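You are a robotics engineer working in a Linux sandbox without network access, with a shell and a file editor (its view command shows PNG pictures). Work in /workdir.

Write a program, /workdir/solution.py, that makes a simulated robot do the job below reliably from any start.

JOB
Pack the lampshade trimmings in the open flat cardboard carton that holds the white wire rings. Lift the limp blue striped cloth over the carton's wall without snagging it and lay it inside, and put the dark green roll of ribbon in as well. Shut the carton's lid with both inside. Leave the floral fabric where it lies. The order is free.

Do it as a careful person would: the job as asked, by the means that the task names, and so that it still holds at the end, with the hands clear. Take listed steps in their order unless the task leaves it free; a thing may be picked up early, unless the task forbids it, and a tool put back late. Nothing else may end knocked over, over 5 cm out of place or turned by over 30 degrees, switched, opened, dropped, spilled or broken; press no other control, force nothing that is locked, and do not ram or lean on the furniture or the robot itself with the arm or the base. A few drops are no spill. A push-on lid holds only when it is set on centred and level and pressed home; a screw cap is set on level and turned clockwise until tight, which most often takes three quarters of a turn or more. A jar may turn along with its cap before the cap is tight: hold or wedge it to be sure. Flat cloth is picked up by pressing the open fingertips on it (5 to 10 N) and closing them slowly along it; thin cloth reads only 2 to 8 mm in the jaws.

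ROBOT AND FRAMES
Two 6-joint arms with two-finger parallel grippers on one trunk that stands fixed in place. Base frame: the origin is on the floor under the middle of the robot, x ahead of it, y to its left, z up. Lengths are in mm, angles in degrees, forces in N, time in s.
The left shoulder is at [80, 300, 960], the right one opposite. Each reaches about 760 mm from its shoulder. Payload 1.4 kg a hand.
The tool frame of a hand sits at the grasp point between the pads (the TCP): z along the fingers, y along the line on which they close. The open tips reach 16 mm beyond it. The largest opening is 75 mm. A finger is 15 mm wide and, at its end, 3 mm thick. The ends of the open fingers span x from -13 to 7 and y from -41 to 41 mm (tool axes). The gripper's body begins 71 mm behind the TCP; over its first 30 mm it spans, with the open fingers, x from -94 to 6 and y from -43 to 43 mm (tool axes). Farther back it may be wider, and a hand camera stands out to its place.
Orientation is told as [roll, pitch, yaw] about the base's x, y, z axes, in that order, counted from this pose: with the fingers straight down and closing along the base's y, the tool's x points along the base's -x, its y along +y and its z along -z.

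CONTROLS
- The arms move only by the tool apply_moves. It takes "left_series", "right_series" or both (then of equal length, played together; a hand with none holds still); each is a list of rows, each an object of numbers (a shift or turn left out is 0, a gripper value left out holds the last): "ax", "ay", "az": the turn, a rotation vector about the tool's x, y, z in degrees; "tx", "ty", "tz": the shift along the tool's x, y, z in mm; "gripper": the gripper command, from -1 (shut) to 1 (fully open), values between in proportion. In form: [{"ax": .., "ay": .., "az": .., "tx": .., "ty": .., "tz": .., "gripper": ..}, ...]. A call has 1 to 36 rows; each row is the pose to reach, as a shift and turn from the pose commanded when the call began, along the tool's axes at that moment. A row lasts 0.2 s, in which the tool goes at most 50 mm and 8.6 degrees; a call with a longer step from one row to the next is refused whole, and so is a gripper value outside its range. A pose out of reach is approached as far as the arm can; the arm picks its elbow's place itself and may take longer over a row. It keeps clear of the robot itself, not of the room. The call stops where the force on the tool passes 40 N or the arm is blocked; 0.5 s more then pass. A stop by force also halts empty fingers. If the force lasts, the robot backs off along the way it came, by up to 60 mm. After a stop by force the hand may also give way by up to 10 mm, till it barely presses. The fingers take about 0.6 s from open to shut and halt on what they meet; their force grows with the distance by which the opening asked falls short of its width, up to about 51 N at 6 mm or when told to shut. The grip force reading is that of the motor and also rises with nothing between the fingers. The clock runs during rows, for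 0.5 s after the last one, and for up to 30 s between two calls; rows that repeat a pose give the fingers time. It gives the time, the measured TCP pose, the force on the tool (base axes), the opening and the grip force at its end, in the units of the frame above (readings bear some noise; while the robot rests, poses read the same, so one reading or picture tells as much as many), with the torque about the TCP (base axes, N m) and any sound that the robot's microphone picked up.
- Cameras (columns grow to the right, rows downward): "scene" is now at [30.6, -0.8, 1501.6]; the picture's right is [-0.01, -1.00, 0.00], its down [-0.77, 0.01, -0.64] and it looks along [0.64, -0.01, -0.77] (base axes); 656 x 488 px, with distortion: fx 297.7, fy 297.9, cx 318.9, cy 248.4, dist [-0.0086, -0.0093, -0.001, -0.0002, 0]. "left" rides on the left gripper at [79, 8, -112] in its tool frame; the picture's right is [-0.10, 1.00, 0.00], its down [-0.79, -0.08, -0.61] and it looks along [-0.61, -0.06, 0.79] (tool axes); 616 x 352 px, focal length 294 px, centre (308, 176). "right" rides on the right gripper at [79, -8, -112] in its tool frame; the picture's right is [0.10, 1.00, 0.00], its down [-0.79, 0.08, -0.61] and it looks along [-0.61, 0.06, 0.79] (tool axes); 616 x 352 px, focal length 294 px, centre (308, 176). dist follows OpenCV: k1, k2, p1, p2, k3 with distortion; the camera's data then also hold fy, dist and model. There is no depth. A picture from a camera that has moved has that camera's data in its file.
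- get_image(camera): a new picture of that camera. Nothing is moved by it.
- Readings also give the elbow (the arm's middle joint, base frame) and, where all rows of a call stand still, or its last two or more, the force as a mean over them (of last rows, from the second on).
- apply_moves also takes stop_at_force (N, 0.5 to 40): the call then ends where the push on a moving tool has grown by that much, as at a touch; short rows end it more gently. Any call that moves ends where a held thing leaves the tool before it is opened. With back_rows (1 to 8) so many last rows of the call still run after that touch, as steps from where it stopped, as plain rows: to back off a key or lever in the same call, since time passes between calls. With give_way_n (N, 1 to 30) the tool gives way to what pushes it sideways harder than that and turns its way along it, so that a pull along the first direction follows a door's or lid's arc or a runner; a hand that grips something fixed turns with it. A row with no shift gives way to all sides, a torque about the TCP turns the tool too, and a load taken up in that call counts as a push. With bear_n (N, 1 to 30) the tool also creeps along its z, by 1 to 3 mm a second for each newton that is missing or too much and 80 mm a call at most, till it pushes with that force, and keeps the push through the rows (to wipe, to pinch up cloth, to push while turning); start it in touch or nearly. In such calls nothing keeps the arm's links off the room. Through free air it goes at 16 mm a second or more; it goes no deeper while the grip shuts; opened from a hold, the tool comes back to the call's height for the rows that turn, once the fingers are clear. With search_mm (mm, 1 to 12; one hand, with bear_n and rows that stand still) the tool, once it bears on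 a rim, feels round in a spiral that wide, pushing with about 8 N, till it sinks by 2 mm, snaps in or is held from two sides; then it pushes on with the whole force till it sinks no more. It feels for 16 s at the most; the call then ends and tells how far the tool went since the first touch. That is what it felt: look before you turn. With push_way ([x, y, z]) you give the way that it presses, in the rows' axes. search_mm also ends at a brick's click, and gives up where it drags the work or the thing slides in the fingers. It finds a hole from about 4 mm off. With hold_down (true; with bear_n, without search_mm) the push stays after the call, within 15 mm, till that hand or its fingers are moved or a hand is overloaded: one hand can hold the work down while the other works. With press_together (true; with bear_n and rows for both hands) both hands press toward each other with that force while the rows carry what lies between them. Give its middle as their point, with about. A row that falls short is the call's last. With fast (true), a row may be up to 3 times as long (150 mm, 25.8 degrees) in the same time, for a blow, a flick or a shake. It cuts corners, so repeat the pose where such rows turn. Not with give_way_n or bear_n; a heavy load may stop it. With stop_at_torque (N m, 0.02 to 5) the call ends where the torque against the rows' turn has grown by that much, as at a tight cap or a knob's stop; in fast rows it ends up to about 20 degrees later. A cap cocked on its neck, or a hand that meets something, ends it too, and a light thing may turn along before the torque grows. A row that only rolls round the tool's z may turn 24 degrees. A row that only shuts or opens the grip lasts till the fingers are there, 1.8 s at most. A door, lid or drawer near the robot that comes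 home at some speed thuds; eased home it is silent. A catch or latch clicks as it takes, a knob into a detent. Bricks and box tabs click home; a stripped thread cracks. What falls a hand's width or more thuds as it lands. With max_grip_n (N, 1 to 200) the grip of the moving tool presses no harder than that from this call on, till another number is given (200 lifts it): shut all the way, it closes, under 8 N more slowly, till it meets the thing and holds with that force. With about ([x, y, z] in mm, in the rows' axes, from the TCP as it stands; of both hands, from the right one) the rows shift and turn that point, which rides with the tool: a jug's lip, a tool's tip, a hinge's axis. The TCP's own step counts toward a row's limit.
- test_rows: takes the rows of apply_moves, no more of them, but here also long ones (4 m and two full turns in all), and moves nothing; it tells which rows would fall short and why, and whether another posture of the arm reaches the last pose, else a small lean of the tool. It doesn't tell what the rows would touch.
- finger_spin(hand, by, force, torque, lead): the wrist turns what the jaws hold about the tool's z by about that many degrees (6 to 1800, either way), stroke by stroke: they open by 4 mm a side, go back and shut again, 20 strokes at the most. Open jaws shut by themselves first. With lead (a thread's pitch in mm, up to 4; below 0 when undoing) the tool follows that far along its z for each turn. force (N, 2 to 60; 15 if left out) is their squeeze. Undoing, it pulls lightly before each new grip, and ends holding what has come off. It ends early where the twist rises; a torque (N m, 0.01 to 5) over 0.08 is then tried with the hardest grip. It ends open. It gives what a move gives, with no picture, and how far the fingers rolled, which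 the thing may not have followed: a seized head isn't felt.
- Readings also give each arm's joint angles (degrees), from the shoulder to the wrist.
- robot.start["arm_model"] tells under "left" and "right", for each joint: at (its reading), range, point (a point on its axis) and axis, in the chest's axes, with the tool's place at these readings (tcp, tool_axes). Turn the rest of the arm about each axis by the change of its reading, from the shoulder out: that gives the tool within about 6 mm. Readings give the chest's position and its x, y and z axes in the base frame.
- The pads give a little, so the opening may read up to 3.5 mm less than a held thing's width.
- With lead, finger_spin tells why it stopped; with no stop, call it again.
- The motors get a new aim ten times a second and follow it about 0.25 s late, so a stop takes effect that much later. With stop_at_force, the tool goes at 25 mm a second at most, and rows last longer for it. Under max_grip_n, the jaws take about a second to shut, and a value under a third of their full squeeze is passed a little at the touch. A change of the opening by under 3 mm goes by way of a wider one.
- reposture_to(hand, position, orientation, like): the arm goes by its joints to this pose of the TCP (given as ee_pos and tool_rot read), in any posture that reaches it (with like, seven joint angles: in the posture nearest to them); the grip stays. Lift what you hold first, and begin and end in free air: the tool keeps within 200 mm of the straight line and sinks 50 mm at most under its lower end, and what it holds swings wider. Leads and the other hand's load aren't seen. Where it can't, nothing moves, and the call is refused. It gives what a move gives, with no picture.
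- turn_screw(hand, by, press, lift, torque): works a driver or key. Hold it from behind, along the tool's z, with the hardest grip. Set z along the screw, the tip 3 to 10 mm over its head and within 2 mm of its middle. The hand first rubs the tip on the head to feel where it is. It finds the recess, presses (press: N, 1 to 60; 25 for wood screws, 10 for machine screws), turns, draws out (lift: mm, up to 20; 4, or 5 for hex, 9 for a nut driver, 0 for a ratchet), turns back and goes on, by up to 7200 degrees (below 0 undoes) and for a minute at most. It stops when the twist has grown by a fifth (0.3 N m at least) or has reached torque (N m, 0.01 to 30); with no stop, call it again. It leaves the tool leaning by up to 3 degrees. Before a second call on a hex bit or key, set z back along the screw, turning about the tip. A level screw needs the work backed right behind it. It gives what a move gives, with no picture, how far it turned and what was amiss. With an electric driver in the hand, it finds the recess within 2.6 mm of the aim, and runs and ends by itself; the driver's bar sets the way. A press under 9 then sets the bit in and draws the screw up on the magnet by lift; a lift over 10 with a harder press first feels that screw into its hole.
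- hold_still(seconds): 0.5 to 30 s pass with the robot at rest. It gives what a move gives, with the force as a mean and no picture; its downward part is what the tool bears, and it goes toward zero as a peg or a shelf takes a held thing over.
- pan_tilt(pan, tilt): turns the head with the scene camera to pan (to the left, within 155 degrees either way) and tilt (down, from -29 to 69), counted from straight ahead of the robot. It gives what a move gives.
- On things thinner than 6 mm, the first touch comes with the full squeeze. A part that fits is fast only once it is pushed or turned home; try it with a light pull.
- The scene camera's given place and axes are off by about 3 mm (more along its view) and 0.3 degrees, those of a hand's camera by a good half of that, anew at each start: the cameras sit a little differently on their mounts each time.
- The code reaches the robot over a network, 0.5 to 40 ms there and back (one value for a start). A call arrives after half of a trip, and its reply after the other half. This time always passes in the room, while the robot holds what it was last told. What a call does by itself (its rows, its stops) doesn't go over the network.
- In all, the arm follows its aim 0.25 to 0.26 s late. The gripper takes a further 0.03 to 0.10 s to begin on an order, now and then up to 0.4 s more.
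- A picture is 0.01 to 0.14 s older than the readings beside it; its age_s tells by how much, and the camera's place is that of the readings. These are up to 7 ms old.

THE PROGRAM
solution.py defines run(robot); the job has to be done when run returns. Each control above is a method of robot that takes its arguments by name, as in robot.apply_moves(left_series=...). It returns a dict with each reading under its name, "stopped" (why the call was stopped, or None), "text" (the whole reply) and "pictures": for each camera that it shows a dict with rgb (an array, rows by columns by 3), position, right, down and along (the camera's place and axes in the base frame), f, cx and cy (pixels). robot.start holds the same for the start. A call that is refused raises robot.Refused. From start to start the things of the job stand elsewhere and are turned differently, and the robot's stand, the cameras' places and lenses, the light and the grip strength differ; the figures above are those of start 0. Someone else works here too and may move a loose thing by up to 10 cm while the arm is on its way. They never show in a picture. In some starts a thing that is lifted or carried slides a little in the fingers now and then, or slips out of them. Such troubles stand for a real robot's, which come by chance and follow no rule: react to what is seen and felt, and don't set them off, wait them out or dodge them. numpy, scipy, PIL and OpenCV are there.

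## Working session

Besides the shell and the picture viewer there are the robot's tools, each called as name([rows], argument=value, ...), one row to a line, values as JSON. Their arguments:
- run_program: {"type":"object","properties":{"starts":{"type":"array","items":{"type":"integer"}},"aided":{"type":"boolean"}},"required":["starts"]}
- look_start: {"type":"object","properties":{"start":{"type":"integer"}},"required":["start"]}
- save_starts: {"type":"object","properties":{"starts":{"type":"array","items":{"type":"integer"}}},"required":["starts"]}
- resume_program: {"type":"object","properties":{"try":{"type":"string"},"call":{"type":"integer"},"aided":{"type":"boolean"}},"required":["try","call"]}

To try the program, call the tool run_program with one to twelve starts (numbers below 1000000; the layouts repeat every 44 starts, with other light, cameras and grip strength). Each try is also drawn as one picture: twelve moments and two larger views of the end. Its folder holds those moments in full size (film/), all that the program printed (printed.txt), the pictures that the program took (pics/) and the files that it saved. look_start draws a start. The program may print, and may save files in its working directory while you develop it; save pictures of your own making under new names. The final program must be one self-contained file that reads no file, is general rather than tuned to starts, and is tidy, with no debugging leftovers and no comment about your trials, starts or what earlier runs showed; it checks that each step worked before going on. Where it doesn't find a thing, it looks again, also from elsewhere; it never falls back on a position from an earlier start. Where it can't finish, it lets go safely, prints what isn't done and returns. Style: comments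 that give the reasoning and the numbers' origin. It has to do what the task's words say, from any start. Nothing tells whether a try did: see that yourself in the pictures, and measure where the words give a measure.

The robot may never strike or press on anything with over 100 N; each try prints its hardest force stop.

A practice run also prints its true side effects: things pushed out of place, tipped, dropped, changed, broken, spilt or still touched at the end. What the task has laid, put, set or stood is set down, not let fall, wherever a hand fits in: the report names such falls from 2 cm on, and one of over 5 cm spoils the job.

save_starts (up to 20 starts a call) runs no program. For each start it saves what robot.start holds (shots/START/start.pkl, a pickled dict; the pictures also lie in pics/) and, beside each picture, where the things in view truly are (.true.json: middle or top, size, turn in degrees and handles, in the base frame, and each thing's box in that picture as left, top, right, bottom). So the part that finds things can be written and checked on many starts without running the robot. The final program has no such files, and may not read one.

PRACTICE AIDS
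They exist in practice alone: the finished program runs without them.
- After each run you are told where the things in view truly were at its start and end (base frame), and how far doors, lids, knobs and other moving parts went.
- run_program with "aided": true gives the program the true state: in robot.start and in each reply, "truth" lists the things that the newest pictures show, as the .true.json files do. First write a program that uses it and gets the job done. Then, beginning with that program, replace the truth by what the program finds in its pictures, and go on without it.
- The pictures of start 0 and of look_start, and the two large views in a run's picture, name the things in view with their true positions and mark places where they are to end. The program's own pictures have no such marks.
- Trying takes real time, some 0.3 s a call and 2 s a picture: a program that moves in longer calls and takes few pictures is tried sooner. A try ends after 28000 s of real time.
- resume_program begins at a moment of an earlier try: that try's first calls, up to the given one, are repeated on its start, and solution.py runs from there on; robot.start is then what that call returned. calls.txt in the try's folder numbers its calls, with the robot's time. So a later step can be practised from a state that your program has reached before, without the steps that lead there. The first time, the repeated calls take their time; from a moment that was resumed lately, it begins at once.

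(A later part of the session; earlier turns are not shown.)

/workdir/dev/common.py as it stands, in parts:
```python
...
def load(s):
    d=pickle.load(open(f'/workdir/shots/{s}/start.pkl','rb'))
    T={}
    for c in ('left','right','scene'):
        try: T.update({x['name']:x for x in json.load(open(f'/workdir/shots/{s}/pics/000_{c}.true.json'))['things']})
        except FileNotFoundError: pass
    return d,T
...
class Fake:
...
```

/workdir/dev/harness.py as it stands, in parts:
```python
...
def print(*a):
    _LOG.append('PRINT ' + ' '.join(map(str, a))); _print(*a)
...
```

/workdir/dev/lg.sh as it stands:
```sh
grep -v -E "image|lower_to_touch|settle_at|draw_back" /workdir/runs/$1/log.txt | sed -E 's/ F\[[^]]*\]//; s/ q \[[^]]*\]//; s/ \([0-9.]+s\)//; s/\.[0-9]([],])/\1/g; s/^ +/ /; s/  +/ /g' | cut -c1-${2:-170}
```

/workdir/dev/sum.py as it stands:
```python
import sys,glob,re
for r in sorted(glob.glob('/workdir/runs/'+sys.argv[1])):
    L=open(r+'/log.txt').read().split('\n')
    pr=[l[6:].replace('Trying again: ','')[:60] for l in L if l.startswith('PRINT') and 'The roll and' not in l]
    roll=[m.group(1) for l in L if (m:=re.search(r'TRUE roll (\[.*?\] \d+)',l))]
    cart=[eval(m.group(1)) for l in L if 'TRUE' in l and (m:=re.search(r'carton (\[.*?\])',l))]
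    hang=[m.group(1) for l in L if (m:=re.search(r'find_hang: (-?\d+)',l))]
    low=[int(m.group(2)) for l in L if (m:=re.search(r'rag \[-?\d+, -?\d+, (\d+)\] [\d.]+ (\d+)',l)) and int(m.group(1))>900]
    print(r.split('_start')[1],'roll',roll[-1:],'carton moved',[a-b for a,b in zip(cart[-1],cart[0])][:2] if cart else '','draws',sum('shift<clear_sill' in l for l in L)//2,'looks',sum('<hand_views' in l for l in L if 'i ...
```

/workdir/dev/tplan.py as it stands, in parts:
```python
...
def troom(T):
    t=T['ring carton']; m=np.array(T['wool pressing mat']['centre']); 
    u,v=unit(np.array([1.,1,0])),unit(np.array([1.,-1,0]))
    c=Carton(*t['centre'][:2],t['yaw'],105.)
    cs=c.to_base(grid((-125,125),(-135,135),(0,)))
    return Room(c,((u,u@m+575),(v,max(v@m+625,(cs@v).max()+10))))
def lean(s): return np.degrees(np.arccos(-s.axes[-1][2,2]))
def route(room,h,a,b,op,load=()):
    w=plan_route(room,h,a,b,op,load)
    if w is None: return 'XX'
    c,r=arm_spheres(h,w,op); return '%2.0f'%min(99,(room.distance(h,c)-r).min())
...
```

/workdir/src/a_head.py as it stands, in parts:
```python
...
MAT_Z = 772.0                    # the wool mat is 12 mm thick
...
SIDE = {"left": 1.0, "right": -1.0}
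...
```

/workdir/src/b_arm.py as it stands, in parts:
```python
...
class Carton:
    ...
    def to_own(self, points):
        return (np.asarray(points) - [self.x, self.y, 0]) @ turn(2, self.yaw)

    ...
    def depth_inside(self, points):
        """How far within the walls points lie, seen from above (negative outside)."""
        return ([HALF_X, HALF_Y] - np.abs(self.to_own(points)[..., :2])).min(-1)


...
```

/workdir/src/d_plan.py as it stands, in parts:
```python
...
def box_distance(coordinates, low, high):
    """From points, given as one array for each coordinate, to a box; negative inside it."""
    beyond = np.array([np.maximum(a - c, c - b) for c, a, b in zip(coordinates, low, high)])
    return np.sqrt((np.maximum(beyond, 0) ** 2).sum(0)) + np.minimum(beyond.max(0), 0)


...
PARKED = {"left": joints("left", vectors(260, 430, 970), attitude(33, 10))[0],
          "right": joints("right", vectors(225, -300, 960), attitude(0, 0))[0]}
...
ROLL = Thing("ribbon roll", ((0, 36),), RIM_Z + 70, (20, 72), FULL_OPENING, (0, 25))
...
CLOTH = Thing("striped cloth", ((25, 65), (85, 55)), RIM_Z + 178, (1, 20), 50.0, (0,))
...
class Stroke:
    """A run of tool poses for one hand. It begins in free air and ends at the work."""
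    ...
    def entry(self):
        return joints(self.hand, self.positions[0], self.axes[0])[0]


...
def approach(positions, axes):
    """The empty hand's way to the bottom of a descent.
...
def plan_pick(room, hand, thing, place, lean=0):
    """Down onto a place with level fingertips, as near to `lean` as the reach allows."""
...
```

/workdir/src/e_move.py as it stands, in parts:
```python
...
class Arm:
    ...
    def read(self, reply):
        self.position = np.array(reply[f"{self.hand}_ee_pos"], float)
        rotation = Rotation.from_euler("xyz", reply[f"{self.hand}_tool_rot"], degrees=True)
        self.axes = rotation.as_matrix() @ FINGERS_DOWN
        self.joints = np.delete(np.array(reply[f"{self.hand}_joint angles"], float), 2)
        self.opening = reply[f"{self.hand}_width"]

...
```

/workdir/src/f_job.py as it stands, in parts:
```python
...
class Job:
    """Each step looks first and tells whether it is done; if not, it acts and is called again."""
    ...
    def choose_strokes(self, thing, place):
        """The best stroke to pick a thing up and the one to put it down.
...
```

run_program(starts=[55,58,59,60,61,63,65,66,67,68], aided=true)

```text
start 55: the program ran to its end; ended at 70 s after 34 calls; force stops 0; side effects: none; picture: runs/015_start55/film.png
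truly, at the start (base frame, mm): ribbon roll middle [272.0, 38.0, 786.0], turned -41.0 degrees; ring carton middle [566.0, -97.0, 798.0], turned 42.0 degrees; striped rag middle [448.0, 169.0, 788.0], its own corners [[392.0, 151.0, 773.0], [399.0, 125.0, 798.0], [507.0, 81.0, 782.0], [405.0, 181.0, 782.0]], 27% lying open; ring carton lid middle [450.0, 31.0, 972.0], turned to 105.1 degrees (shut 0.0, open 120.0); wool pressing mat middle [311.0, 311.0, 766.0], turned -45.0 degrees; iron rest middle [530.0, 332.0, 779.0], turned 135.0 degrees; floral fabric piece middle [215.0, 352.0, 773.0], its own corners [[-8.0, 376.0, 772.0], [243.0, 150.0, 772.0], [416.0, 321.0, 780.0], [168.0, 546.0, 772.0]], 100% lying open; wire ring middle [563.0, -102.0, 765.0], turned -138.0 degrees; wire ring middle [571.0, -89.0, 768.0], turned -96.0 degrees; small spray bottle trigger middle [637.0, 579.0, 940.0], turned to -0.0 degrees (shut 0.0, open 20.0); craft iron middle [723.0, 169.0, 817.0], turned 132.0 degrees; small spray bottle middle [665.0, 566.0, 872.0], turned -25.0 degrees
truly, at the end (base frame, mm): ribbon roll middle [352.0, 0.0, 786.0], turned -43.0 degrees; ring carton middle [566.0, -97.0, 798.0], turned 42.0 degrees; striped rag middle [448.0, 169.0, 788.0], its own corners [[392.0, 151.0, 773.0], [399.0, 125.0, 798.0], [507.0, 81.0, 782.0], [405.0, 181.0, 782.0]], 27% lying open; ring carton lid middle [450.0, 31.0, 972.0], turned to 105.1 degrees (shut 0.0, open 120.0); floral fabric piece middle [215.0, 352.0, 773.0], its own corners [[-8.0, 376.0, 772.0], [243.0, 150.0, 772.0], [416.0, 321.0, 780.0], [168.0, 546.0, 772.0]], 100% lying open; wool pressing mat middle [311.0, 311.0, 766.0], turned -45.0 degrees; iron rest middle [530.0, 332.0, 779.0],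 turned 135.0 degrees; small spray bottle trigger middle [637.0, 579.0, 940.0], turned to -0.0 degrees (shut 0.0, open 20.0); wire ring middle [563.0, -102.0, 765.0], turned -138.0 degrees
truly, parts that move: ring carton lid turns from 0 (shut) to 120 (open) degrees: 105.1 at the start, 105.1 to 105.1 on the way, 105.1 at the end; small spray bottle trigger turns from 0 (shut) to 20 (open) degrees: -0 at the start, -0 to -0 on the way, -0 at the end
Trying again: the ribbon roll is no longer where it was
Trying again: no hand can bring the ribbon roll to the carton
Trying again: no hand can bring the ribbon roll to the carton
Trying again: no hand can bring the ribbon roll to the carton
Trying again: no hand can bring the ribbon roll to the carton
Trying again: no hand can bring the ribbon roll to the carton
Trying again: no hand can bring the ribbon roll to the carton
Trying again: no hand can bring the ribbon roll to the carton
Trying again: no hand can bring the ribbon roll to the carton
Trying again: no hand can bring the ribbon roll to the carton
Not done: put the ribbon roll in, lay the striped cloth in, make room for the lid, shut the lid

start 58: the program ran to its end; ended at 145 s after 81 calls; force stops 0; side effects: none; picture: runs/015_start58/film.png
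truly, at the start (base frame, mm): ribbon roll middle [399.0, 46.0, 786.0], turned 145.0 degrees; ring carton middle [569.0, -85.0, 798.0], turned 126.0 degrees; striped rag middle [483.0, 204.0, 788.0], its own corners [[428.0, 187.0, 773.0], [434.0, 160.0, 798.0], [543.0, 116.0, 782.0], [440.0, 216.0, 782.0]], 27% lying open; ring carton lid middle [429.0, -187.0, 972.0], turned to 105.1 degrees (shut 0.0, open 120.0); wool pressing mat middle [346.0, 347.0, 766.0], turned -45.0 degrees; floral fabric piece middle [250.0, 387.0, 773.0], its own corners [[28.0, 411.0, 772.0], [278.0, 186.0, 772.0], [451.0, 357.0, 780.0], [203.0, 581.0, 772.0]], 100% lying open; iron rest middle [566.0, 368.0, 779.0], turned 135.0 degrees; wire ring middle [561.0, -80.0, 768.0], turned -12.0 degrees; wire ring middle [574.0, -88.0, 765.0], turned -54.0 degrees; iron dial middle [771.0, 191.0, 807.0], turned to 0.0 degrees (shut 0.0, open 240.0); craft iron middle [760.0, 203.0, 817.0], turned 132.0 degrees; small spray bottle middle [700.0, 601.0, 872.0], turned -25.0 degrees
truly, at the end (base frame, mm): ribbon roll middle [517.0, -43.0, 779.0], turned 124.0 degrees; ring carton middle [569.0, -85.0, 798.0], turned 126.0 degrees; striped rag middle [595.0, -74.0, 788.0], its own corners [[673.0, -96.0, 779.0], [604.0, -26.0, 764.0], [525.0, -96.0, 766.0], [628.0, -33.0, 767.0]], 20% lying open; ring carton lid middle [573.0, -82.0, 838.0], turned to -0.0 degrees (shut 0.0, open 120.0); floral fabric piece middle [250.0, 387.0, 773.0], its own corners [[28.0, 411.0, 772.0], [278.0, 186.0, 772.0], [451.0, 357.0, 780.0], [203.0, 581.0, 772.0]], 100% lying open; wool pressing mat middle [346.0, 347.0, 766.0], turned -45.0 degrees; iron rest middle [566.0, 368.0, 779.0], turned 135.0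 degrees; wire ring middle [561.0, -79.0, 768.0], turned -12.0 degrees
truly, parts that move: ring carton lid turns from 0 (shut) to 120 (open) degrees: 105.1 at the start, -0 to 105.2 on the way, -0 at the end; iron dial turns from 0 (shut) to 240 (open) degrees: 0 at the start, 0 to 0 on the way, 0 at the end; small spray bottle trigger turns from 0 (shut) to 20 (open) degrees: -0 at the start, -0 to -0 on the way, -0 at the end
The roll and the cloth are in the carton, and its lid is shut.

start 59: the program ran to its end; ended at 145 s after 81 calls; force stops 0; side effects: none; picture: runs/015_start59/film.png
truly, at the start (base frame, mm): ribbon roll middle [284.0, 36.0, 786.0], turned -170.0 degrees; ring carton middle [582.0, -66.0, 798.0], turned -55.0 degrees; striped rag middle [448.0, 169.0, 788.0], its own corners [[392.0, 151.0, 773.0], [399.0, 125.0, 798.0], [507.0, 81.0, 782.0], [405.0, 181.0, 782.0]], 27% lying open; ring carton lid middle [723.0, 34.0, 972.0], turned to 105.1 degrees (shut 0.0, open 120.0); wool pressing mat middle [311.0, 311.0, 766.0], turned -45.0 degrees; iron rest middle [530.0, 332.0, 779.0], turned 135.0 degrees; floral fabric piece middle [215.0, 352.0, 773.0], its own corners [[-8.0, 376.0, 772.0], [243.0, 150.0, 772.0], [416.0, 321.0, 780.0], [168.0, 546.0, 772.0]], 100% lying open; wire ring middle [590.0, -71.0, 768.0], turned 167.0 degrees; wire ring middle [577.0, -62.0, 765.0], turned 125.0 degrees; iron dial middle [734.0, 157.0, 807.0], turned to 0.0 degrees (shut 0.0, open 240.0); small spray bottle middle [665.0, 566.0, 872.0], turned -25.0 degrees; craft iron middle [723.0, 169.0, 817.0], turned 132.0 degrees
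truly, at the end (base frame, mm): ribbon roll middle [518.0, -89.0, 782.0], turned 156.0 degrees; ring carton middle [582.0, -66.0, 798.0], turned -55.0 degrees; striped rag middle [617.0, -61.0, 784.0], its own corners [[661.0, -44.0, 766.0], [644.0, 0.0, 764.0], [564.0, -93.0, 765.0], [622.0, 6.0, 764.0]], 22% lying open; ring carton lid middle [578.0, -69.0, 838.0], turned to -0.0 degrees (shut 0.0, open 120.0); floral fabric piece middle [215.0, 352.0, 773.0], its own corners [[-8.0, 376.0, 772.0], [243.0, 150.0, 772.0], [416.0, 321.0, 780.0], [168.0, 546.0, 772.0]], 100% lying open; wool pressing mat middle [311.0, 311.0, 766.0], turned -45.0 degrees; iron rest middle [530.0, 332.0, 779.0], turned 135.0 degrees; small spray bottle trigger middle [637.0, 579.0, 940.0], turned to -0.0 degrees (shut 0.0, open 20.0); small spray bottle middle [665.0, 566.0, 872.0], turned -25.0 degrees
truly, parts that move: ring carton lid turns from 0 (shut) to 120 (open) degrees: 105.1 at the start, -0 to 105.2 on the way, -0 at the end; iron dial turns from 0 (shut) to 240 (open) degrees: 0 at the start, 0 to 0 on the way, 0 at the end; small spray bottle trigger turns from 0 (shut) to 20 (open) degrees: -0 at the start, -0 to -0 on the way, -0 at the end
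The roll and the cloth are in the carton, and its lid is shut.

start 60: the program ran to its end; ended at 143 s after 80 calls; force stops 0; side effects: none; picture: runs/015_start60/film.png
truly, at the start (base frame, mm): ribbon roll middle [363.0, 83.0, 786.0], turned 117.0 degrees; ring carton middle [592.0, -80.0, 798.0], turned 131.0 degrees; striped rag middle [483.0, 204.0, 788.0], its own corners [[428.0, 187.0, 773.0], [434.0, 160.0, 798.0], [543.0, 116.0, 782.0], [440.0, 216.0, 782.0]], 27% lying open; ring carton lid middle [462.0, -194.0, 972.0], turned to 105.1 degrees (shut 0.0, open 120.0); wool pressing mat middle [346.0, 347.0, 766.0], turned -45.0 degrees; floral fabric piece middle [250.0, 387.0, 773.0], its own corners [[28.0, 411.0, 772.0], [278.0, 186.0, 772.0], [451.0, 357.0, 780.0], [203.0, 581.0, 772.0]], 100% lying open; iron rest middle [566.0, 368.0, 779.0], turned 135.0 degrees; wire ring middle [584.0, -75.0, 768.0], turned -7.0 degrees; wire ring middle [597.0, -83.0, 765.0], turned -49.0 degrees; iron dial middle [770.0, 192.0, 807.0], turned to 0.0 degrees (shut 0.0, open 240.0); craft iron middle [759.0, 204.0, 817.0], turned 132.0 degrees; small spray bottle trigger middle [672.0, 614.0, 940.0], turned to -0.0 degrees (shut 0.0, open 20.0); small spray bottle middle [700.0, 601.0, 872.0], turned -25.0 degrees
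truly, at the end (base frame, mm): ribbon roll middle [558.0, -33.0, 777.0], turned 115.0 degrees; ring carton middle [592.0, -83.0, 798.0], turned 131.0 degrees; striped rag middle [627.0, -72.0, 789.0], its own corners [[668.0, -42.0, 766.0], [592.0, -36.0, 764.0], [556.0, -139.0, 764.0], [626.0, -16.0, 771.0]], 23% lying open; ring carton lid middle [595.0, -79.0, 838.0], turned to -0.0 degrees (shut 0.0, open 120.0); floral fabric piece middle [250.0, 387.0, 773.0], its own corners [[28.0, 411.0, 772.0], [278.0, 186.0, 772.0], [451.0, 357.0, 780.0], [203.0, 581.0, 772.0]], 100% lying open; wool pressing mat middle [346.0, 347.0, 766.0], turned -45.0 degrees; iron rest middle [566.0, 368.0, 779.0], turned 135.0 degrees; stiffener bottle middle [-1.0, 694.0, 844.0], turned -70.0 degrees
truly, parts that move: ring carton lid turns from 0 (shut) to 120 (open) degrees: 105.1 at the start, -0 to 105.1 on the way, -0 at the end; iron dial turns from 0 (shut) to 240 (open) degrees: 0 at the start, 0 to 0 on the way, 0 at the end; small spray bottle trigger turns from 0 (shut) to 20 (open) degrees: -0 at the start, -0 to -0 on the way, -0 at the end
The roll and the cloth are in the carton, and its lid is shut.

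start 61: the program ran to its end; ended at 181 s after 100 calls; force stops 0; side effects: none; picture: runs/015_start61/film.png
truly, at the start (base frame, mm): ribbon roll middle [259.0, 98.0, 786.0], turned 32.0 degrees; ring carton middle [542.0, -88.0, 798.0], turned -49.0 degrees; striped rag middle [413.0, 204.0, 788.0], its own corners [[357.0, 187.0, 773.0], [364.0, 160.0, 798.0], [472.0, 116.0, 782.0], [369.0, 216.0, 782.0]], 27% lying open; ring carton lid middle [672.0, 25.0, 972.0], turned to 105.1 degrees (shut 0.0, open 120.0); iron rest middle [495.0, 368.0, 779.0], turned 135.0 degrees; wool pressing mat middle [276.0, 347.0, 766.0], turned -45.0 degrees; floral fabric piece middle [180.0, 387.0, 773.0], its own corners [[-43.0, 411.0, 772.0], [207.0, 186.0, 772.0], [381.0, 357.0, 780.0], [133.0, 581.0, 772.0]], 100% lying open; iron dial middle [699.0, 192.0, 807.0], turned to 0.0 degrees (shut 0.0, open 240.0); wire ring middle [536.0, -85.0, 765.0], turned 131.0 degrees; wire ring middle [550.0, -92.0, 768.0], turned 173.0 degrees; craft iron middle [688.0, 204.0, 817.0], turned 132.0 degrees; small spray bottle middle [629.0, 601.0, 872.0], turned -25.0 degrees
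truly, at the end (base frame, mm): ribbon roll middle [483.0, -117.0, 781.0], turned 14.0 degrees; ring carton middle [540.0, -85.0, 798.0], turned -49.0 degrees; striped rag middle [554.0, -66.0, 785.0], its own corners [[534.0, -70.0, 764.0], [543.0, -138.0, 764.0], [646.0, -44.0, 776.0], [519.0, -79.0, 764.0]], 26% lying open; ring carton lid middle [536.0, -88.0, 838.0], turned to -0.0 degrees (shut 0.0, open 120.0); floral fabric piece middle [180.0, 387.0, 773.0], its own corners [[-43.0, 411.0, 772.0], [207.0, 186.0, 772.0], [381.0, 356.0, 780.0], [133.0, 581.0, 772.0]], 100% lying open; wool pressing mat middle [276.0, 347.0, 766.0], turned -45.0 degrees; iron rest middle [495.0, 368.0, 779.0], turned 135.0 degrees; small spray bottle trigger middle [602.0, 614.0, 940.0], turned to -0.0 degrees (shut 0.0, open 20.0); wire ring middle [534.0, -82.0, 765.0], turned 131.0 degrees; wire ring middle [548.0, -90.0, 768.0], turned 173.0 degrees; small spray bottle middle [629.0, 601.0, 872.0], turned -25.0 degrees
truly, parts that move: ring carton lid turns from 0 (shut) to 120 (open) degrees: 105.1 at the start, -0 to 105.3 on the way, -0 at the end; iron dial turns from 0 (shut) to 240 (open) degrees: 0 at the start, 0 to 0 on the way, 0 at the end; small spray bottle trigger turns from 0 (shut) to 20 (open) degrees: -0 at the start, -0 to -0 on the way, -0 at the end
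The roll and the cloth are in the carton, and its lid is shut.

start 63: the program ran to its end; ended at 148 s after 77 calls; force stops 0; side effects: none; picture: runs/015_start63/film.png
truly, at the start (base frame, mm): ribbon roll middle [223.0, 120.0, 786.0], turned -108.0 degrees; ring carton middle [554.0, 9.0, 798.0], turned -51.0 degrees; striped rag middle [377.0, 240.0, 788.0], its own corners [[322.0, 222.0, 773.0], [328.0, 195.0, 798.0], [437.0, 151.0, 782.0], [334.0, 251.0, 782.0]], 27% lying open; ring carton lid middle [688.0, 118.0, 972.0], turned to 105.1 degrees (shut 0.0, open 120.0); iron rest middle [460.0, 403.0, 779.0], turned 135.0 degrees; wool pressing mat middle [240.0, 382.0, 766.0], turned -45.0 degrees; iron dial middle [663.0, 227.0, 807.0], turned to 0.0 degrees (shut 0.0, open 240.0); craft iron middle [652.0, 240.0, 817.0], turned 132.0 degrees; floral fabric piece middle [144.0, 422.0, 773.0], its own corners [[-78.0, 447.0, 772.0], [172.0, 221.0, 772.0], [345.0, 392.0, 780.0], [97.0, 617.0, 772.0]], 100% lying open; wire ring middle [548.0, 12.0, 765.0], turned 129.0 degrees; wire ring middle [562.0, 4.0, 768.0], turned 171.0 degrees; small spray bottle middle [594.0, 636.0, 872.0], turned -25.0 degrees
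truly, at the end (base frame, mm): ribbon roll middle [534.0, -49.0, 777.0], turned 15.0 degrees; ring carton middle [553.0, 9.0, 798.0], turned -51.0 degrees; striped rag middle [588.0, 37.0, 788.0], its own corners [[636.0, 51.0, 764.0], [570.0, 103.0, 780.0], [520.0, -13.0, 764.0], [605.0, 79.0, 787.0]], 20% lying open; ring carton lid middle [549.0, 6.0, 838.0], turned to -0.0 degrees (shut 0.0, open 120.0); wool pressing mat middle [240.0, 382.0, 766.0], turned -45.0 degrees; floral fabric piece middle [144.0, 422.0, 773.0], its own corners [[-78.0, 447.0, 772.0], [172.0, 221.0, 772.0], [345.0, 392.0, 780.0], [97.0, 617.0, 772.0]], 100% lying open; iron rest middle [460.0, 403.0, 779.0], turned 135.0 degrees; small spray bottle trigger middle [566.0, 649.0, 940.0], turned to -0.0 degrees (shut 0.0, open 20.0); small spray bottle middle [594.0, 636.0, 872.0], turned -25.0 degrees
truly, parts that move: ring carton lid turns from 0 (shut) to 120 (open) degrees: 105.1 at the start, -0 to 105.2 on the way, -0 at the end; iron dial turns from 0 (shut) to 240 (open) degrees: 0 at the start, 0 to 0 on the way, 0 at the end; small spray bottle trigger turns from 0 (shut) to 20 (open) degrees: -0 at the start, -0 to -0 on the way, -0 at the end
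The roll and the cloth are in the carton, and its lid is shut.

start 65: the program ran to its end; ended at 144 s after 82 calls; force stops 0; side effects: none; picture: runs/015_start65/film.png
truly, at the start (base frame, mm): ribbon roll middle [240.0, 157.0, 786.0], turned -122.0 degrees; ring carton middle [481.0, -14.0, 798.0], turned -45.0 degrees; striped rag middle [377.0, 240.0, 788.0], its own corners [[322.0, 222.0, 773.0], [328.0, 196.0, 798.0], [437.0, 151.0, 782.0], [334.0, 251.0, 782.0]], 27% lying open; ring carton lid middle [603.0, 108.0, 972.0], turned to 105.0 degrees (shut 0.0, open 120.0); iron rest middle [460.0, 403.0, 779.0], turned 135.0 degrees; wool pressing mat middle [240.0, 382.0, 766.0], turned -45.0 degrees; iron dial middle [663.0, 227.0, 807.0], turned to 0.0 degrees (shut 0.0, open 240.0); craft iron middle [652.0, 239.0, 817.0], turned 132.0 degrees; floral fabric piece middle [144.0, 422.0, 773.0], its own corners [[-78.0, 447.0, 772.0], [172.0, 221.0, 772.0], [345.0, 392.0, 780.0], [97.0, 617.0, 772.0]], 100% lying open; wire ring middle [475.0, -12.0, 765.0], turned 135.0 degrees; wire ring middle [486.0, -17.0, 768.0], turned 175.0 degrees; small spray bottle middle [594.0, 636.0, 872.0], turned -25.0 degrees
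truly, at the end (base frame, mm): ring carton middle [481.0, -14.0, 798.0], turned -45.0 degrees; striped rag middle [500.0, 1.0, 784.0], its own corners [[485.0, 54.0, 764.0], [430.0, -21.0, 794.0], [540.0, -69.0, 764.0], [453.0, 26.0, 785.0]], 27% lying open; ring carton lid middle [477.0, -18.0, 838.0], turned to -0.0 degrees (shut 0.0, open 120.0); wool pressing mat middle [240.0, 382.0, 766.0], turned -45.0 degrees; floral fabric piece middle [144.0, 422.0, 773.0], its own corners [[-78.0, 447.0, 772.0], [172.0, 221.0, 772.0], [345.0, 392.0, 780.0], [97.0, 617.0, 772.0]], 100% lying open; iron rest middle [460.0, 403.0, 779.0], turned 135.0 degrees; small spray bottle trigger middle [566.0, 649.0, 940.0], turned to -0.0 degrees (shut 0.0, open 20.0); small spray bottle middle [594.0, 636.0, 872.0], turned -25.0 degrees; wire ring middle [475.0, -12.0, 765.0], turned 135.0 degrees; wire ring middle [486.0, -17.0, 769.0], turned 175.0 degrees
truly, parts that move: ring carton lid turns from 0 (shut) to 120 (open) degrees: 105 at the start, -0 to 105.1 on the way, -0 at the end; iron dial turns from 0 (shut) to 240 (open) degrees: 0 at the start, 0 to 0 on the way, 0 at the end; small spray bottle trigger turns from 0 (shut) to 20 (open) degrees: -0 at the start, -0 to -0 on the way, -0 at the end
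The roll and the cloth are in the carton, and its lid is shut.

start 66: the program ran to its end; ended at 151 s after 80 calls; force stops 0; side effects: none; picture: runs/015_start66/film.png
truly, at the start (base frame, mm): ribbon roll middle [301.0, 54.0, 786.0], turned 101.0 degrees; ring carton middle [552.0, -85.0, 798.0], turned -45.0 degrees; striped rag middle [448.0, 169.0, 788.0], its own corners [[392.0, 151.0, 773.0], [399.0, 125.0, 798.0], [507.0, 81.0, 782.0], [405.0, 181.0, 782.0]], 27% lying open; ring carton lid middle [674.0, 37.0, 972.0], turned to 105.0 degrees (shut 0.0, open 120.0); wool pressing mat middle [311.0, 311.0, 766.0], turned -45.0 degrees; iron rest middle [530.0, 332.0, 779.0], turned 135.0 degrees; floral fabric piece middle [215.0, 352.0, 773.0], its own corners [[-8.0, 376.0, 772.0], [243.0, 150.0, 772.0], [416.0, 321.0, 780.0], [168.0, 546.0, 772.0]], 100% lying open; wire ring middle [546.0, -82.0, 765.0], turned 135.0 degrees; wire ring middle [557.0, -87.0, 768.0], turned 175.0 degrees; iron dial middle [734.0, 157.0, 807.0], turned to 0.0 degrees (shut 0.0, open 240.0); craft iron middle [723.0, 169.0, 817.0], turned 132.0 degrees; small spray bottle middle [665.0, 566.0, 872.0], turned -25.0 degrees
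truly, at the end (base frame, mm): ribbon roll middle [481.0, -122.0, 783.0], turned 72.0 degrees; ring carton middle [552.0, -85.0, 798.0], turned -45.0 degrees; striped rag middle [579.0, -86.0, 780.0], its own corners [[637.0, -46.0, 764.0], [578.0, -23.0, 764.0], [514.0, -131.0, 765.0], [584.0, -18.0, 765.0]], 25% lying open; ring carton lid middle [548.0, -89.0, 838.0], turned to -0.0 degrees (shut 0.0, open 120.0); floral fabric piece middle [215.0, 352.0, 773.0], its own corners [[-8.0, 376.0, 772.0], [243.0, 150.0, 772.0], [416.0, 321.0, 780.0], [168.0, 546.0, 772.0]], 100% lying open; wool pressing mat middle [311.0, 311.0, 766.0], turned -45.0 degrees; iron rest middle [530.0, 332.0, 779.0], turned 135.0 degrees; small spray bottle trigger middle [637.0, 579.0, 940.0], turned to -0.0 degrees (shut 0.0, open 20.0); wire ring middle [546.0, -82.0, 765.0], turned 135.0 degrees; wire ring middle [556.0, -89.0, 768.0], turned 175.0 degrees; small spray bottle middle [665.0, 566.0, 872.0], turned -25.0 degrees
truly, parts that move: ring carton lid turns from 0 (shut) to 120 (open) degrees: 105 at the start, -0 to 105.1 on the way, -0 at the end; iron dial turns from 0 (shut) to 240 (open) degrees: 0 at the start, 0 to 0 on the way, 0 at the end; small spray bottle trigger turns from 0 (shut) to 20 (open) degrees: -0 at the start, -0 to -0 on the way, -0 at the end
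The roll and the cloth are in the carton, and its lid is shut.

start 67: the program ran to its end; ended at 142 s after 77 calls; force stops 0; side effects: none; picture: runs/015_start67/film.png
truly, at the start (base frame, mm): ribbon roll middle [288.0, 85.0, 786.0], turned 165.0 degrees; ring carton middle [580.0, -74.0, 798.0], turned 128.0 degrees; striped rag middle [448.0, 169.0, 788.0], its own corners [[392.0, 151.0, 773.0], [399.0, 125.0, 798.0], [507.0, 81.0, 782.0], [405.0, 181.0, 782.0]], 27% lying open; ring carton lid middle [443.0, -179.0, 972.0], turned to 105.1 degrees (shut 0.0, open 120.0); wool pressing mat middle [311.0, 311.0, 766.0], turned -45.0 degrees; iron rest middle [530.0, 332.0, 779.0], turned 135.0 degrees; floral fabric piece middle [215.0, 352.0, 773.0], its own corners [[-8.0, 376.0, 772.0], [243.0, 150.0, 772.0], [416.0, 321.0, 780.0], [168.0, 546.0, 772.0]], 100% lying open; wire ring middle [572.0, -69.0, 768.0], turned -10.0 degrees; iron dial middle [734.0, 156.0, 807.0], turned to 0.0 degrees (shut 0.0, open 240.0); wire ring middle [585.0, -77.0, 765.0], turned -52.0 degrees; craft iron middle [723.0, 169.0, 817.0], turned 132.0 degrees; small spray bottle middle [665.0, 566.0, 872.0], turned -25.0 degrees
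truly, at the end (base frame, mm): ring carton middle [588.0, -70.0, 798.0], turned 128.0 degrees; striped rag middle [615.0, -57.0, 782.0], its own corners [[670.0, -14.0, 764.0], [595.0, -17.0, 764.0], [544.0, -92.0, 764.0], [633.0, 2.0, 768.0]], 24% lying open; ring carton lid middle [592.0, -67.0, 838.0], turned to -0.0 degrees (shut 0.0, open 120.0); floral fabric piece middle [215.0, 352.0, 773.0], its own corners [[-8.0, 376.0, 772.0], [243.0, 150.0, 772.0], [416.0, 321.0, 780.0], [168.0, 546.0, 772.0]], 100% lying open; wool pressing mat middle [311.0, 311.0, 766.0], turned -45.0 degrees; iron rest middle [530.0, 332.0, 779.0], turned 135.0 degrees; stiffener bottle middle [-37.0, 659.0, 844.0], turned -70.0 degrees; small spray bottle trigger middle [637.0, 579.0, 940.0], turned to -0.0 degrees (shut 0.0, open 20.0)
truly, parts that move: ring carton lid turns from 0 (shut) to 120 (open) degrees: 105.1 at the start, -0 to 105.2 on the way, -0 at the end; iron dial turns from 0 (shut) to 240 (open) degrees: 0 at the start, 0 to 0 on the way, 0 at the end; small spray bottle trigger turns from 0 (shut) to 20 (open) degrees: -0 at the start, -0 to -0 on the way, -0 at the end
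The roll and the cloth are in the carton, and its lid is shut.

start 68: the program ran to its end; ended at 137 s after 76 calls; force stops 0; side effects: none; picture: runs/015_start68/film.png
truly, at the start (base frame, mm): ribbon roll middle [305.0, 152.0, 786.0], turned 160.0 degrees; ring carton middle [557.0, 35.0, 798.0], turned -35.0 degrees; striped rag middle [413.0, 275.0, 788.0], its own corners [[357.0, 257.0, 773.0], [364.0, 231.0, 798.0], [472.0, 187.0, 782.0], [369.0, 287.0, 782.0]], 27% lying open; ring carton lid middle [656.0, 177.0, 972.0], turned to 105.1 degrees (shut 0.0, open 120.0); iron rest middle [495.0, 439.0, 779.0], turned 135.0 degrees; wool pressing mat middle [276.0, 417.0, 766.0], turned -45.0 degrees; floral fabric piece middle [180.0, 458.0, 773.0], its own corners [[-43.0, 482.0, 772.0], [207.0, 257.0, 772.0], [381.0, 427.0, 780.0], [133.0, 652.0, 772.0]], 100% lying open; craft iron middle [688.0, 275.0, 817.0], turned 132.0 degrees; wire ring middle [551.0, 37.0, 765.0], turned 145.0 degrees; wire ring middle [566.0, 33.0, 768.0], turned -173.0 degrees; small spray bottle trigger middle [602.0, 685.0, 940.0], turned to -0.0 degrees (shut 0.0, open 20.0); small spray bottle middle [629.0, 672.0, 872.0], turned -25.0 degrees
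truly, at the end (base frame, mm): ring carton middle [557.0, 35.0, 798.0], turned -35.0 degrees; striped rag middle [582.0, 46.0, 783.0], its own corners [[604.0, 111.0, 764.0], [512.0, 68.0, 795.0], [588.0, -30.0, 764.0], [548.0, 92.0, 781.0]], 25% lying open; ring carton lid middle [554.0, 31.0, 838.0], turned to -0.0 degrees (shut 0.0, open 120.0); wool pressing mat middle [276.0, 417.0, 766.0], turned -45.0 degrees; floral fabric piece middle [180.0, 458.0, 773.0], its own corners [[-43.0, 482.0, 772.0], [208.0, 257.0, 772.0], [381.0, 427.0, 780.0], [133.0, 652.0, 772.0]], 100% lying open; iron rest middle [495.0, 439.0, 779.0], turned 135.0 degrees; small spray bottle trigger middle [602.0, 685.0, 940.0], turned to -0.0 degrees (shut 0.0, open 20.0)
truly, parts that move: ring carton lid turns from 0 (shut) to 120 (open) degrees: 105.1 at the start, -0 to 105.1 on the way, -0 at the end; small spray bottle trigger turns from 0 (shut) to 20 (open) degrees: -0 at the start, -0 to -0 on the way, -0 at the end; iron dial turns from 0 (shut) to 240 (open) degrees: 0 at the start, 0 to 0 on the way, 0 at the end
The roll and the cloth are in the carton, and its lid is shut.
```

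```bash
cd /workdir; python3 dev/sum.py '015*' | cut -c1-260; sh dev/lg.sh 015_start55 | sed -n 1,60p
```

```text
55 roll ['[352, 0, 786] 0'] carton moved [0, 0] draws 0 looks 0 hang [] low  click 0 ['the ribbon roll is no longer where it was', 'no hand can bring the ribbon roll to the carton', 'no hand can bring the ribbon roll to the carton', 'no hand can bring the ribb
58 roll ['[517, -43, 779] 3'] carton moved [0, 0] draws 0 looks 0 hang ['69'] low 899 click 1 []
59 roll ['[518, -89, 782] 8'] carton moved [0, 0] draws 0 looks 0 hang ['0'] low 919 click 1 []
60 roll ['[558, -33, 777] 0'] carton moved [0, -3] draws 0 looks 0 hang ['115'] low 915 click 1 []
61 roll ['[483, -117, 781] 7'] carton moved [-2, 3] draws 2 looks 0 hang ['89'] low 906 click 1 []
63 roll ['[534, -49, 777] 0'] carton moved [-1, 0] draws 0 looks 0 hang ['76'] low 906 click 1 []
65 roll ['[405, -1, 780] 5'] carton moved [0, 0] draws 0 looks 0 hang ['111'] low 905 click 1 []
66 roll ['[481, -122, 783] 9'] carton moved [0, 0] draws 0 looks 0 hang ['0'] low 907 click 1 []
67 roll ['[537, -24, 780] 4'] carton moved [8, 4] draws 0 looks 0 hang ['87'] low 907 click 1 []
68 roll ['[491, 51, 780] 5'] carton moved [0, 0] draws 0 looks 0 hang ['54'] low 916 click 1 []
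 TRUE roll [272, 38, 786] 0 ; rag [448, 169, 788] 821.0 773.0; carton [566, -97, 798] 0 ; lid 105.1
5 t=7.8 turn_head<survey r [222, -299, 957] w 0.0 g 37.7 
 find_table: [[0, 0, 0], [-0, 0, 0], [-0, -0, 0], [0, -0, 0]], [999, 120, -137, 612]
 fit_carton: carton 568 -96 yaw 42.0 lid 105.5
 find_sill: None
 find_sill: Sill(corner=array([ 677.65894629, -210.96847071, 1000. ]), outward=array([ 0.70710678, -0.70710678, 0. ]), onward=array([ 0.70710678, 0.70710678, -0. ]))
 fit_carton: carton 568 -96 yaw 42.0 lid 105.5
 find_roll: [272, 40, 801]
 plan_pick: left cost 3.2 end [272. 40. 788.] lean 24
 plan_pick: left cost 1.8 end [272. 40. 788.] lean 24
 plan_pick: right cost 0.0 end [272. 40. 788.] lean 0
 plan_pick: right cost 1.6 end [272. 40. 788.] lean 22
 plan_put: left cost 23681.1 end [451. -93. 779.] lean 56
 plan_put: left cost 23681.1 end [451. -93. 779.] lean 56
 plan_put: right cost 1.1 end [ 504. -122. 780.] lean 4
 plan_put: right cost 1.0 end [ 545. -163. 779.] lean 20
9 t=26.3 travel<enter r [252, 16, 916] w 74.9 g 0.0 
10 t=27.9 pick_up<pack r [268, 39, 847] w 74.9 g 0.0 
 TRUE roll [313, 19, 787] 0 ; rag [448, 169, 788] 821.0 773.0; carton [566, -97, 798] 0 ; lid 105.1
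 TRUE roll [314, 18, 787] 0 ; rag [448, 169, 788] 821.0 773.0; carton [566, -97, 798] 0 ; lid 105.1
 find_roll: [302, 39, 801]
 fit_core: [298, 36, 807]
 TRUE roll [352, 0, 786] 0 ; rag [448, 169, 788] 821.0 773.0; carton [566, -97, 798] 0 ; lid 105.1
 find_roll: None
PRINT Trying again: the ribbon roll is no longer where it was
15 t=31.6 withdraw<travel r [255, 15, 909] w 74.9 g 0.1 
16 t=35.9 travel<park r [225, -298, 965] w 0.0 g 38.4 
 fit_carton: carton 568 -97 yaw 42.0 lid 105.5
 find_roll: [352, 0, 801]
 plan_pick: left cost 1700.7 end [352. 0. 788.] lean 40
 plan_pick: left cost 1695.3 end [352. 0. 788.] lean 40
 plan_pick: right cost 2359.2 end [352. 0. 788.] lean 40
 plan_pick: right cost 2353.9 end [352. 0. 788.] lean 40
PRINT Trying again: no hand can bring the ribbon roll to the carton
 fit_carton: carton 568 -97 yaw 42.0 lid 105.5
 find_roll: [352, 0, 801]
 plan_pick: left cost 1700.7 end [352. 0. 788.] lean 40
 plan_pick: left cost 1695.3 end [352. 0. 788.] lean 40
 plan_pick: right cost 2359.2 end [352. 0. 788.] lean 40
 plan_pick: right cost 2353.9 end [352. 0. 788.] lean 40
PRINT Trying again: no hand can bring the ribbon roll to the carton
 fit_carton: carton 568 -97 yaw 42.0 lid 105.5
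 find_roll: [352, 0, 801]
 plan_pick: left cost 1700.7 end [352. 0. 788.] lean 40
 plan_pick: left cost 1695.3 end [352. 0. 788.] lean 40
 plan_pick: right cost 2359.2 end [352. 0. 788.] lean 40
 plan_pick: right cost 2353.9 end [352. 0. 788.] lean 40
PRINT Trying again: no hand can bring the ribbon roll to the carton
 fit_carton: carton 568 -97 yaw 42.0 lid 105.5
 find_roll: [352, 0, 801]
 plan_pick: left cost 1700.7 end [352. 0. 788.] lean 40
 plan_pick: left cost 1695.3 end [352. 0. 788.] lean 40
 plan_pick: right cost 2359.2 end [352. 0. 788.] lean 40
 plan_pick: right cost 2353.9 end [352. 0. 788.] lean 40
PRINT Trying again: no hand can bring the ribbon roll to the carton
 fit_carton: carton 568 -97 yaw 42.0 lid 105.5
 find_roll: [352, 0, 801]
 plan_pick: left cost 1700.7 end [352. 0. 788.] lean 40
 plan_pick: left cost 1695.3 end [352. 0. 788.] lean 40
 plan_pick: right cost 2359.2 end [352. 0. 788.] lean 40
```

View /workdir/runs/015_start55/film.png

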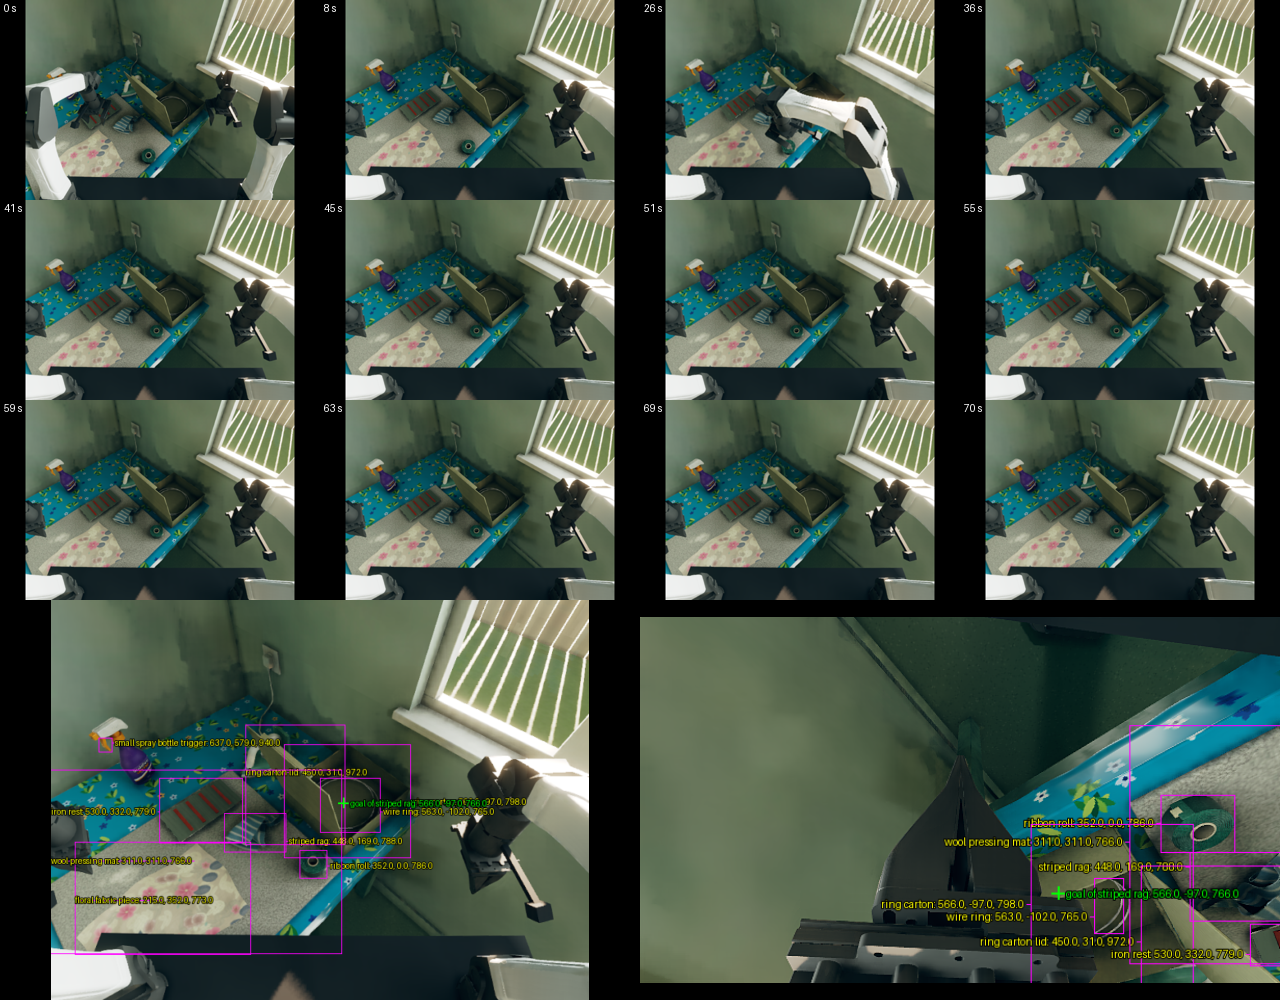

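```bash
cd /workdir && cat dev/tplan.py; cat dev/troute.py; grep -h "TRUE" runs/*/log.txt | head -0; python3 - <<'E'
import glob,re
import numpy as np
for r in sorted(glob.glob('/workdir/runs/*')):
    try: L=open(r+'/log.txt').read().split('\n')
    except: continue
    first=None; 
    seq=[]
    for l in L:
        if 'set_opening<grip_roll' in l: break
        m=re.search(r'TRUE roll (\[.*?\])',l)
        if m: seq.append(eval(m.group(1)))
    if seq:
        d=np.array(seq[-1])-seq[0]
        print(r.split('/')[-1], seq[0], d, round(np.linalg.norm(d))) if np.linalg.norm(d)>10 else print(r.split('/')[-1],end=' | ')
E
```

```text
exec(open('/workdir/dev/common.py').read())
def troom(T):
    t=T['ring carton']; m=np.array(T['wool pressing mat']['centre']); 
    u,v=unit(np.array([1.,1,0])),unit(np.array([1.,-1,0]))
    c=Carton(*t['centre'][:2],t['yaw'],105.)
    cs=c.to_base(grid((-125,125),(-135,135),(0,)))
    return Room(c,((u,u@m+575),(v,max(v@m+625,(cs@v).max()+10))))
def lean(s): return np.degrees(np.arccos(-s.axes[-1][2,2]))
def route(room,h,a,b,op,load=()):
    w=plan_route(room,h,a,b,op,load)
    if w is None: return 'XX'
    c,r=arm_spheres(h,w,op); return '%2.0f'%min(99,(room.distance(h,c)-r).min())
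if __name__=='__main__':
  for s in map(int,sys.argv[1:]):
    d,T=load(s); room=troom(T); t0=time.time(); out=f'{s:2d} y{room.carton.yaw:4.0f} back'
    j=Job(Fake(d,d['pictures'])); j.room=room
    for h,a in j.arms.items():
        p,R=tool_pose(h,PARKED[h]); mid=vectors(240,a.position[1],935)
        P=np.vstack([np.linspace(a.position,mid,12),np.linspace(mid,p,6)])
        q,sl=joints(h,P,np.repeat(a.axes[None],18,0)); c,r=arm_spheres(h,q,0); g=(room.distance(h,c)-r)[:,:-5].min(1)
        out+=f' {min(g[0],99):.0f}/{min(g.min(),99):.0f}/{sl.min():.0f}'
    for th,n in ((ROLL,'ribbon roll'),(CLOTH,'striped rag')):
        pl=np.array([*T[n]['centre'][:2],MAT_Z]); out+=' |'
        try: a,b=j.choose_strokes(th,pl)
        except Trouble: out+=' NONE'; continue
        h=a.hand; e=Stroke(h,*approach(a.positions,a.axes),0).entry()
        out+=f' {h[0]} {a.cost:2.0f}/{lean(a):2.0f} {b.cost:2.0f}/{lean(b):2.0f}'+(' RELAY' if room.carton.depth_inside(b.positions[-1])<0 else '')
        out+=' r '+' '.join([route(room,h,PARKED[h],e,75),route(room,h,a.entry(),b.entry(),63 if th is ROLL else 5,th.load),route(room,h,b.entry(),PARKED[h],th.release)])
        if th is ROLL: j.roll_place=b.positions[-1]
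    c=vectors(room.carton.x,room.carton.y,MAT_Z)
    out+=f' | hid {share_hidden(room.carton,c,j.head_place):.1f} '+' '.join(f'{min(999,plan_look(room,h,c).cost):.0f}' for h in SIDE)
    for r,end in ((room,40),(replace(room,carton=replace(room.carton,lid=42.)),0)):
        p=min((plan_lid_push(r,h,end) for h in SIDE),key=lambda s:s.cost)
        out+=f' | {p.hand[0]} {p.cost:.0f} r '+route(r,p.hand,PARKED[p.hand],p.entry(),0)+' '+route(replace(r,sweep=r.carton.lid-end),p.hand,p.entry(),PARKED[p.hand],0)
    print(out,flush=True)
exec(open('/workdir/dev/tplan.py').read().split("if __name__")[0])
for s in map(int,sys.argv[1:]):
    d,T=load(s); room=troom(T); out=f'{s:2d}'
    j=Job(Fake(d,d['pictures'])); j.room=room
    for th,n in ((ROLL,'ribbon roll'),(CLOTH,'striped rag')):
        pl=np.array([*T[n]['centre'][:2],MAT_Z]); out+=' |'
        try: a,b=j.choose_strokes(th,pl)
        except Trouble: out+=' NONE'; continue
        h=a.hand; op=63 if th is ROLL else 5
        w=plan_route(room,h,a.entry(),b.entry(),op,th.load)
        out+=f' {h[0]} {a.cost:2.0f}/{lean(a):2.0f} {b.cost:2.0f}/{lean(b):2.0f}'+(' RELAY' if room.carton.depth_inside(b.positions[-1])<0 else '')
        if w is None: out+=' XX'; continue
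        c,r=arm_spheres(h,w,op); p=tool_pose(h,w)[0]
        lg=min((room.distance(h,p-dp*UP)-rr).min() for dp,rr in th.load)
        out+=' gap %2.0f %2.0f climb %3.0f'%(min(99,(room.distance(h,c)-r).min()),min(99,lg),p[:,2].max()-p[0,2])
        if th is ROLL: j.roll_place=b.positions[-1]
    print(out,flush=True)
008_start0 [307, 75, 786] [171 -64  -6] 183
008_start1 | 008_start13 [440, -66, 786] [161 -72  -5] 176
009_start0 | 009_start1 | 009_start28 | 009_start33 [266, 98, 786] [ 36 -73   0] 81
010_start48 | 010_start50 | 010_start64 [408, -19, 786] [ 46 -31   0] 55
010_start71 | 010_start76 | 010_start79 [395, 8, 786] [-19  59   0] 62
010_start83 | 011_start48 | 011_start51 | 011_start56 | 011_start64 | 011_start79 | 011_start80 | 013_start49 [338, 117, 786] [  2 -15   0] 15
013_start53 | 013_start62 | 013_start75 | 013_start80 | 013_start84 | 014_start46 | 014_start47 [327, 64, 786] [-18  57   0] 60
014_start49 | 014_start52 | 014_start54 | 014_start75 | 015_start55 [272, 38, 786] [ 80 -38   0] 89
015_start58 | 015_start59 | 015_start60 | 015_start61 | 015_start63 | 015_start65 | 015_start66 | 015_start67 | 015_start68 | 
```

```bash
cd /workdir/dev && cat > tmoved.py <<'E'
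exec(open('/workdir/dev/tplan.py').read().split("if __name__")[0])
which=sys.argv[1]
for s in map(int,sys.argv[2:]):
    d,T=load(s); room=troom(T); rng=np.random.default_rng(s)
    j=Job(Fake(d,d['pictures'])); j.room=room
    th,n,o,rad=(ROLL,'ribbon roll','striped rag',42) if which=='r' else (CLOTH,'striped rag','ribbon roll',80)
    m=np.array(T['wool pressing mat']['centre']); k=0
    for _ in range(200):
        a=rng.uniform(0,2*np.pi); pl=np.array([*T[n]['centre'][:2],MAT_Z])+rng.uniform(50,100)*np.array([np.cos(a),np.sin(a),0])
        own=room.carton.to_own(pl); dist=box_distance(own[:2],(-125,-135),(125,135))
        if dist<rad or np.linalg.norm((pl-T[o]['centre'])[:2])<115: continue
        if dist>rad+70 and pl[0]>230 and which=='r': continue
        out=f'{s:2d} y{room.carton.yaw:4.0f} at {pl[:2].round()} own {own[:2].round()} d {dist:.0f}'
        t=time.time()
        try:
            a,b=j.choose_strokes(th,pl)
            h=a.hand; e=Stroke(h,*approach(a.positions,a.axes),0).entry()
            out+=f' {h[0]} {a.cost:2.0f}/{lean(a):2.0f} {b.cost:2.0f}/{lean(b):2.0f}'+(' RELAY' if room.carton.depth_inside(b.positions[-1])<0 else '')
            out+=' r '+' '.join([route(room,h,PARKED[h],e,75),route(room,h,a.entry(),b.entry(),63 if th is ROLL else 5,th.load)])
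        except Trouble: out+=' NONE '+' '.join('%.0f'%plan_pick(room,h,th,pl).cost for h in SIDE)
        print(out,'%.0fs'%(time.time()-t),flush=True); k+=1
        if k==2: break
E
export OMP_NUM_THREADS=1 OPENBLAS_NUM_THREADS=1; (python3 tmoved.py r $(seq 0 21) > m1.txt &  python3 tmoved.py r $(seq 22 43) > m2.txt; wait); cat m1.txt m2.txt | wc -l; grep -h -E "NONE|XX|RELAY" m1.txt m2.txt
```

```text
86
 1 y -43 at [136. 115.] own [-401. -168.] d 278 NONE 183368 183369 4s
 2 y 142 at [153.  76.] own [380. 168.] d 257 NONE 73085 73086 5s
 4 y  44 at [215. 111.] own [-251.  329.] d 231 l  3/20  6/40 RELAY r 41 21 12s
 4 y  44 at [188. 192.] own [-214.  406.] d 285 l 10/16  5/40 RELAY r 24 17 8s
 7 y 137 at [150.  47.] own [349. 211.] d 237 NONE 91091 91091 5s
19 y -51 at [139. 166.] own [-384. -224.] d 274 NONE 161438 175976 4s
26 y 130 at [373. -35.] own [135. 177.] d 43 NONE 14762 12644 5s
28 y  58 at [479. -14.] own [-41. 205.] d 70 NONE 17677 4393 5s
28 y  58 at [492.  -7.] own [-29. 197.] d 62 NONE 42024 18941 4s
35 y  36 at [417. -46.] own [-74. 180.] d 45 NONE 120111 58310 5s
35 y  36 at [462.  -1.] own [-11. 190.] d 55 NONE 69198 57270 4s
36 y -51 at [132.  80.] own [-397. -237.] d 290 NONE 221109 221109 5s
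```

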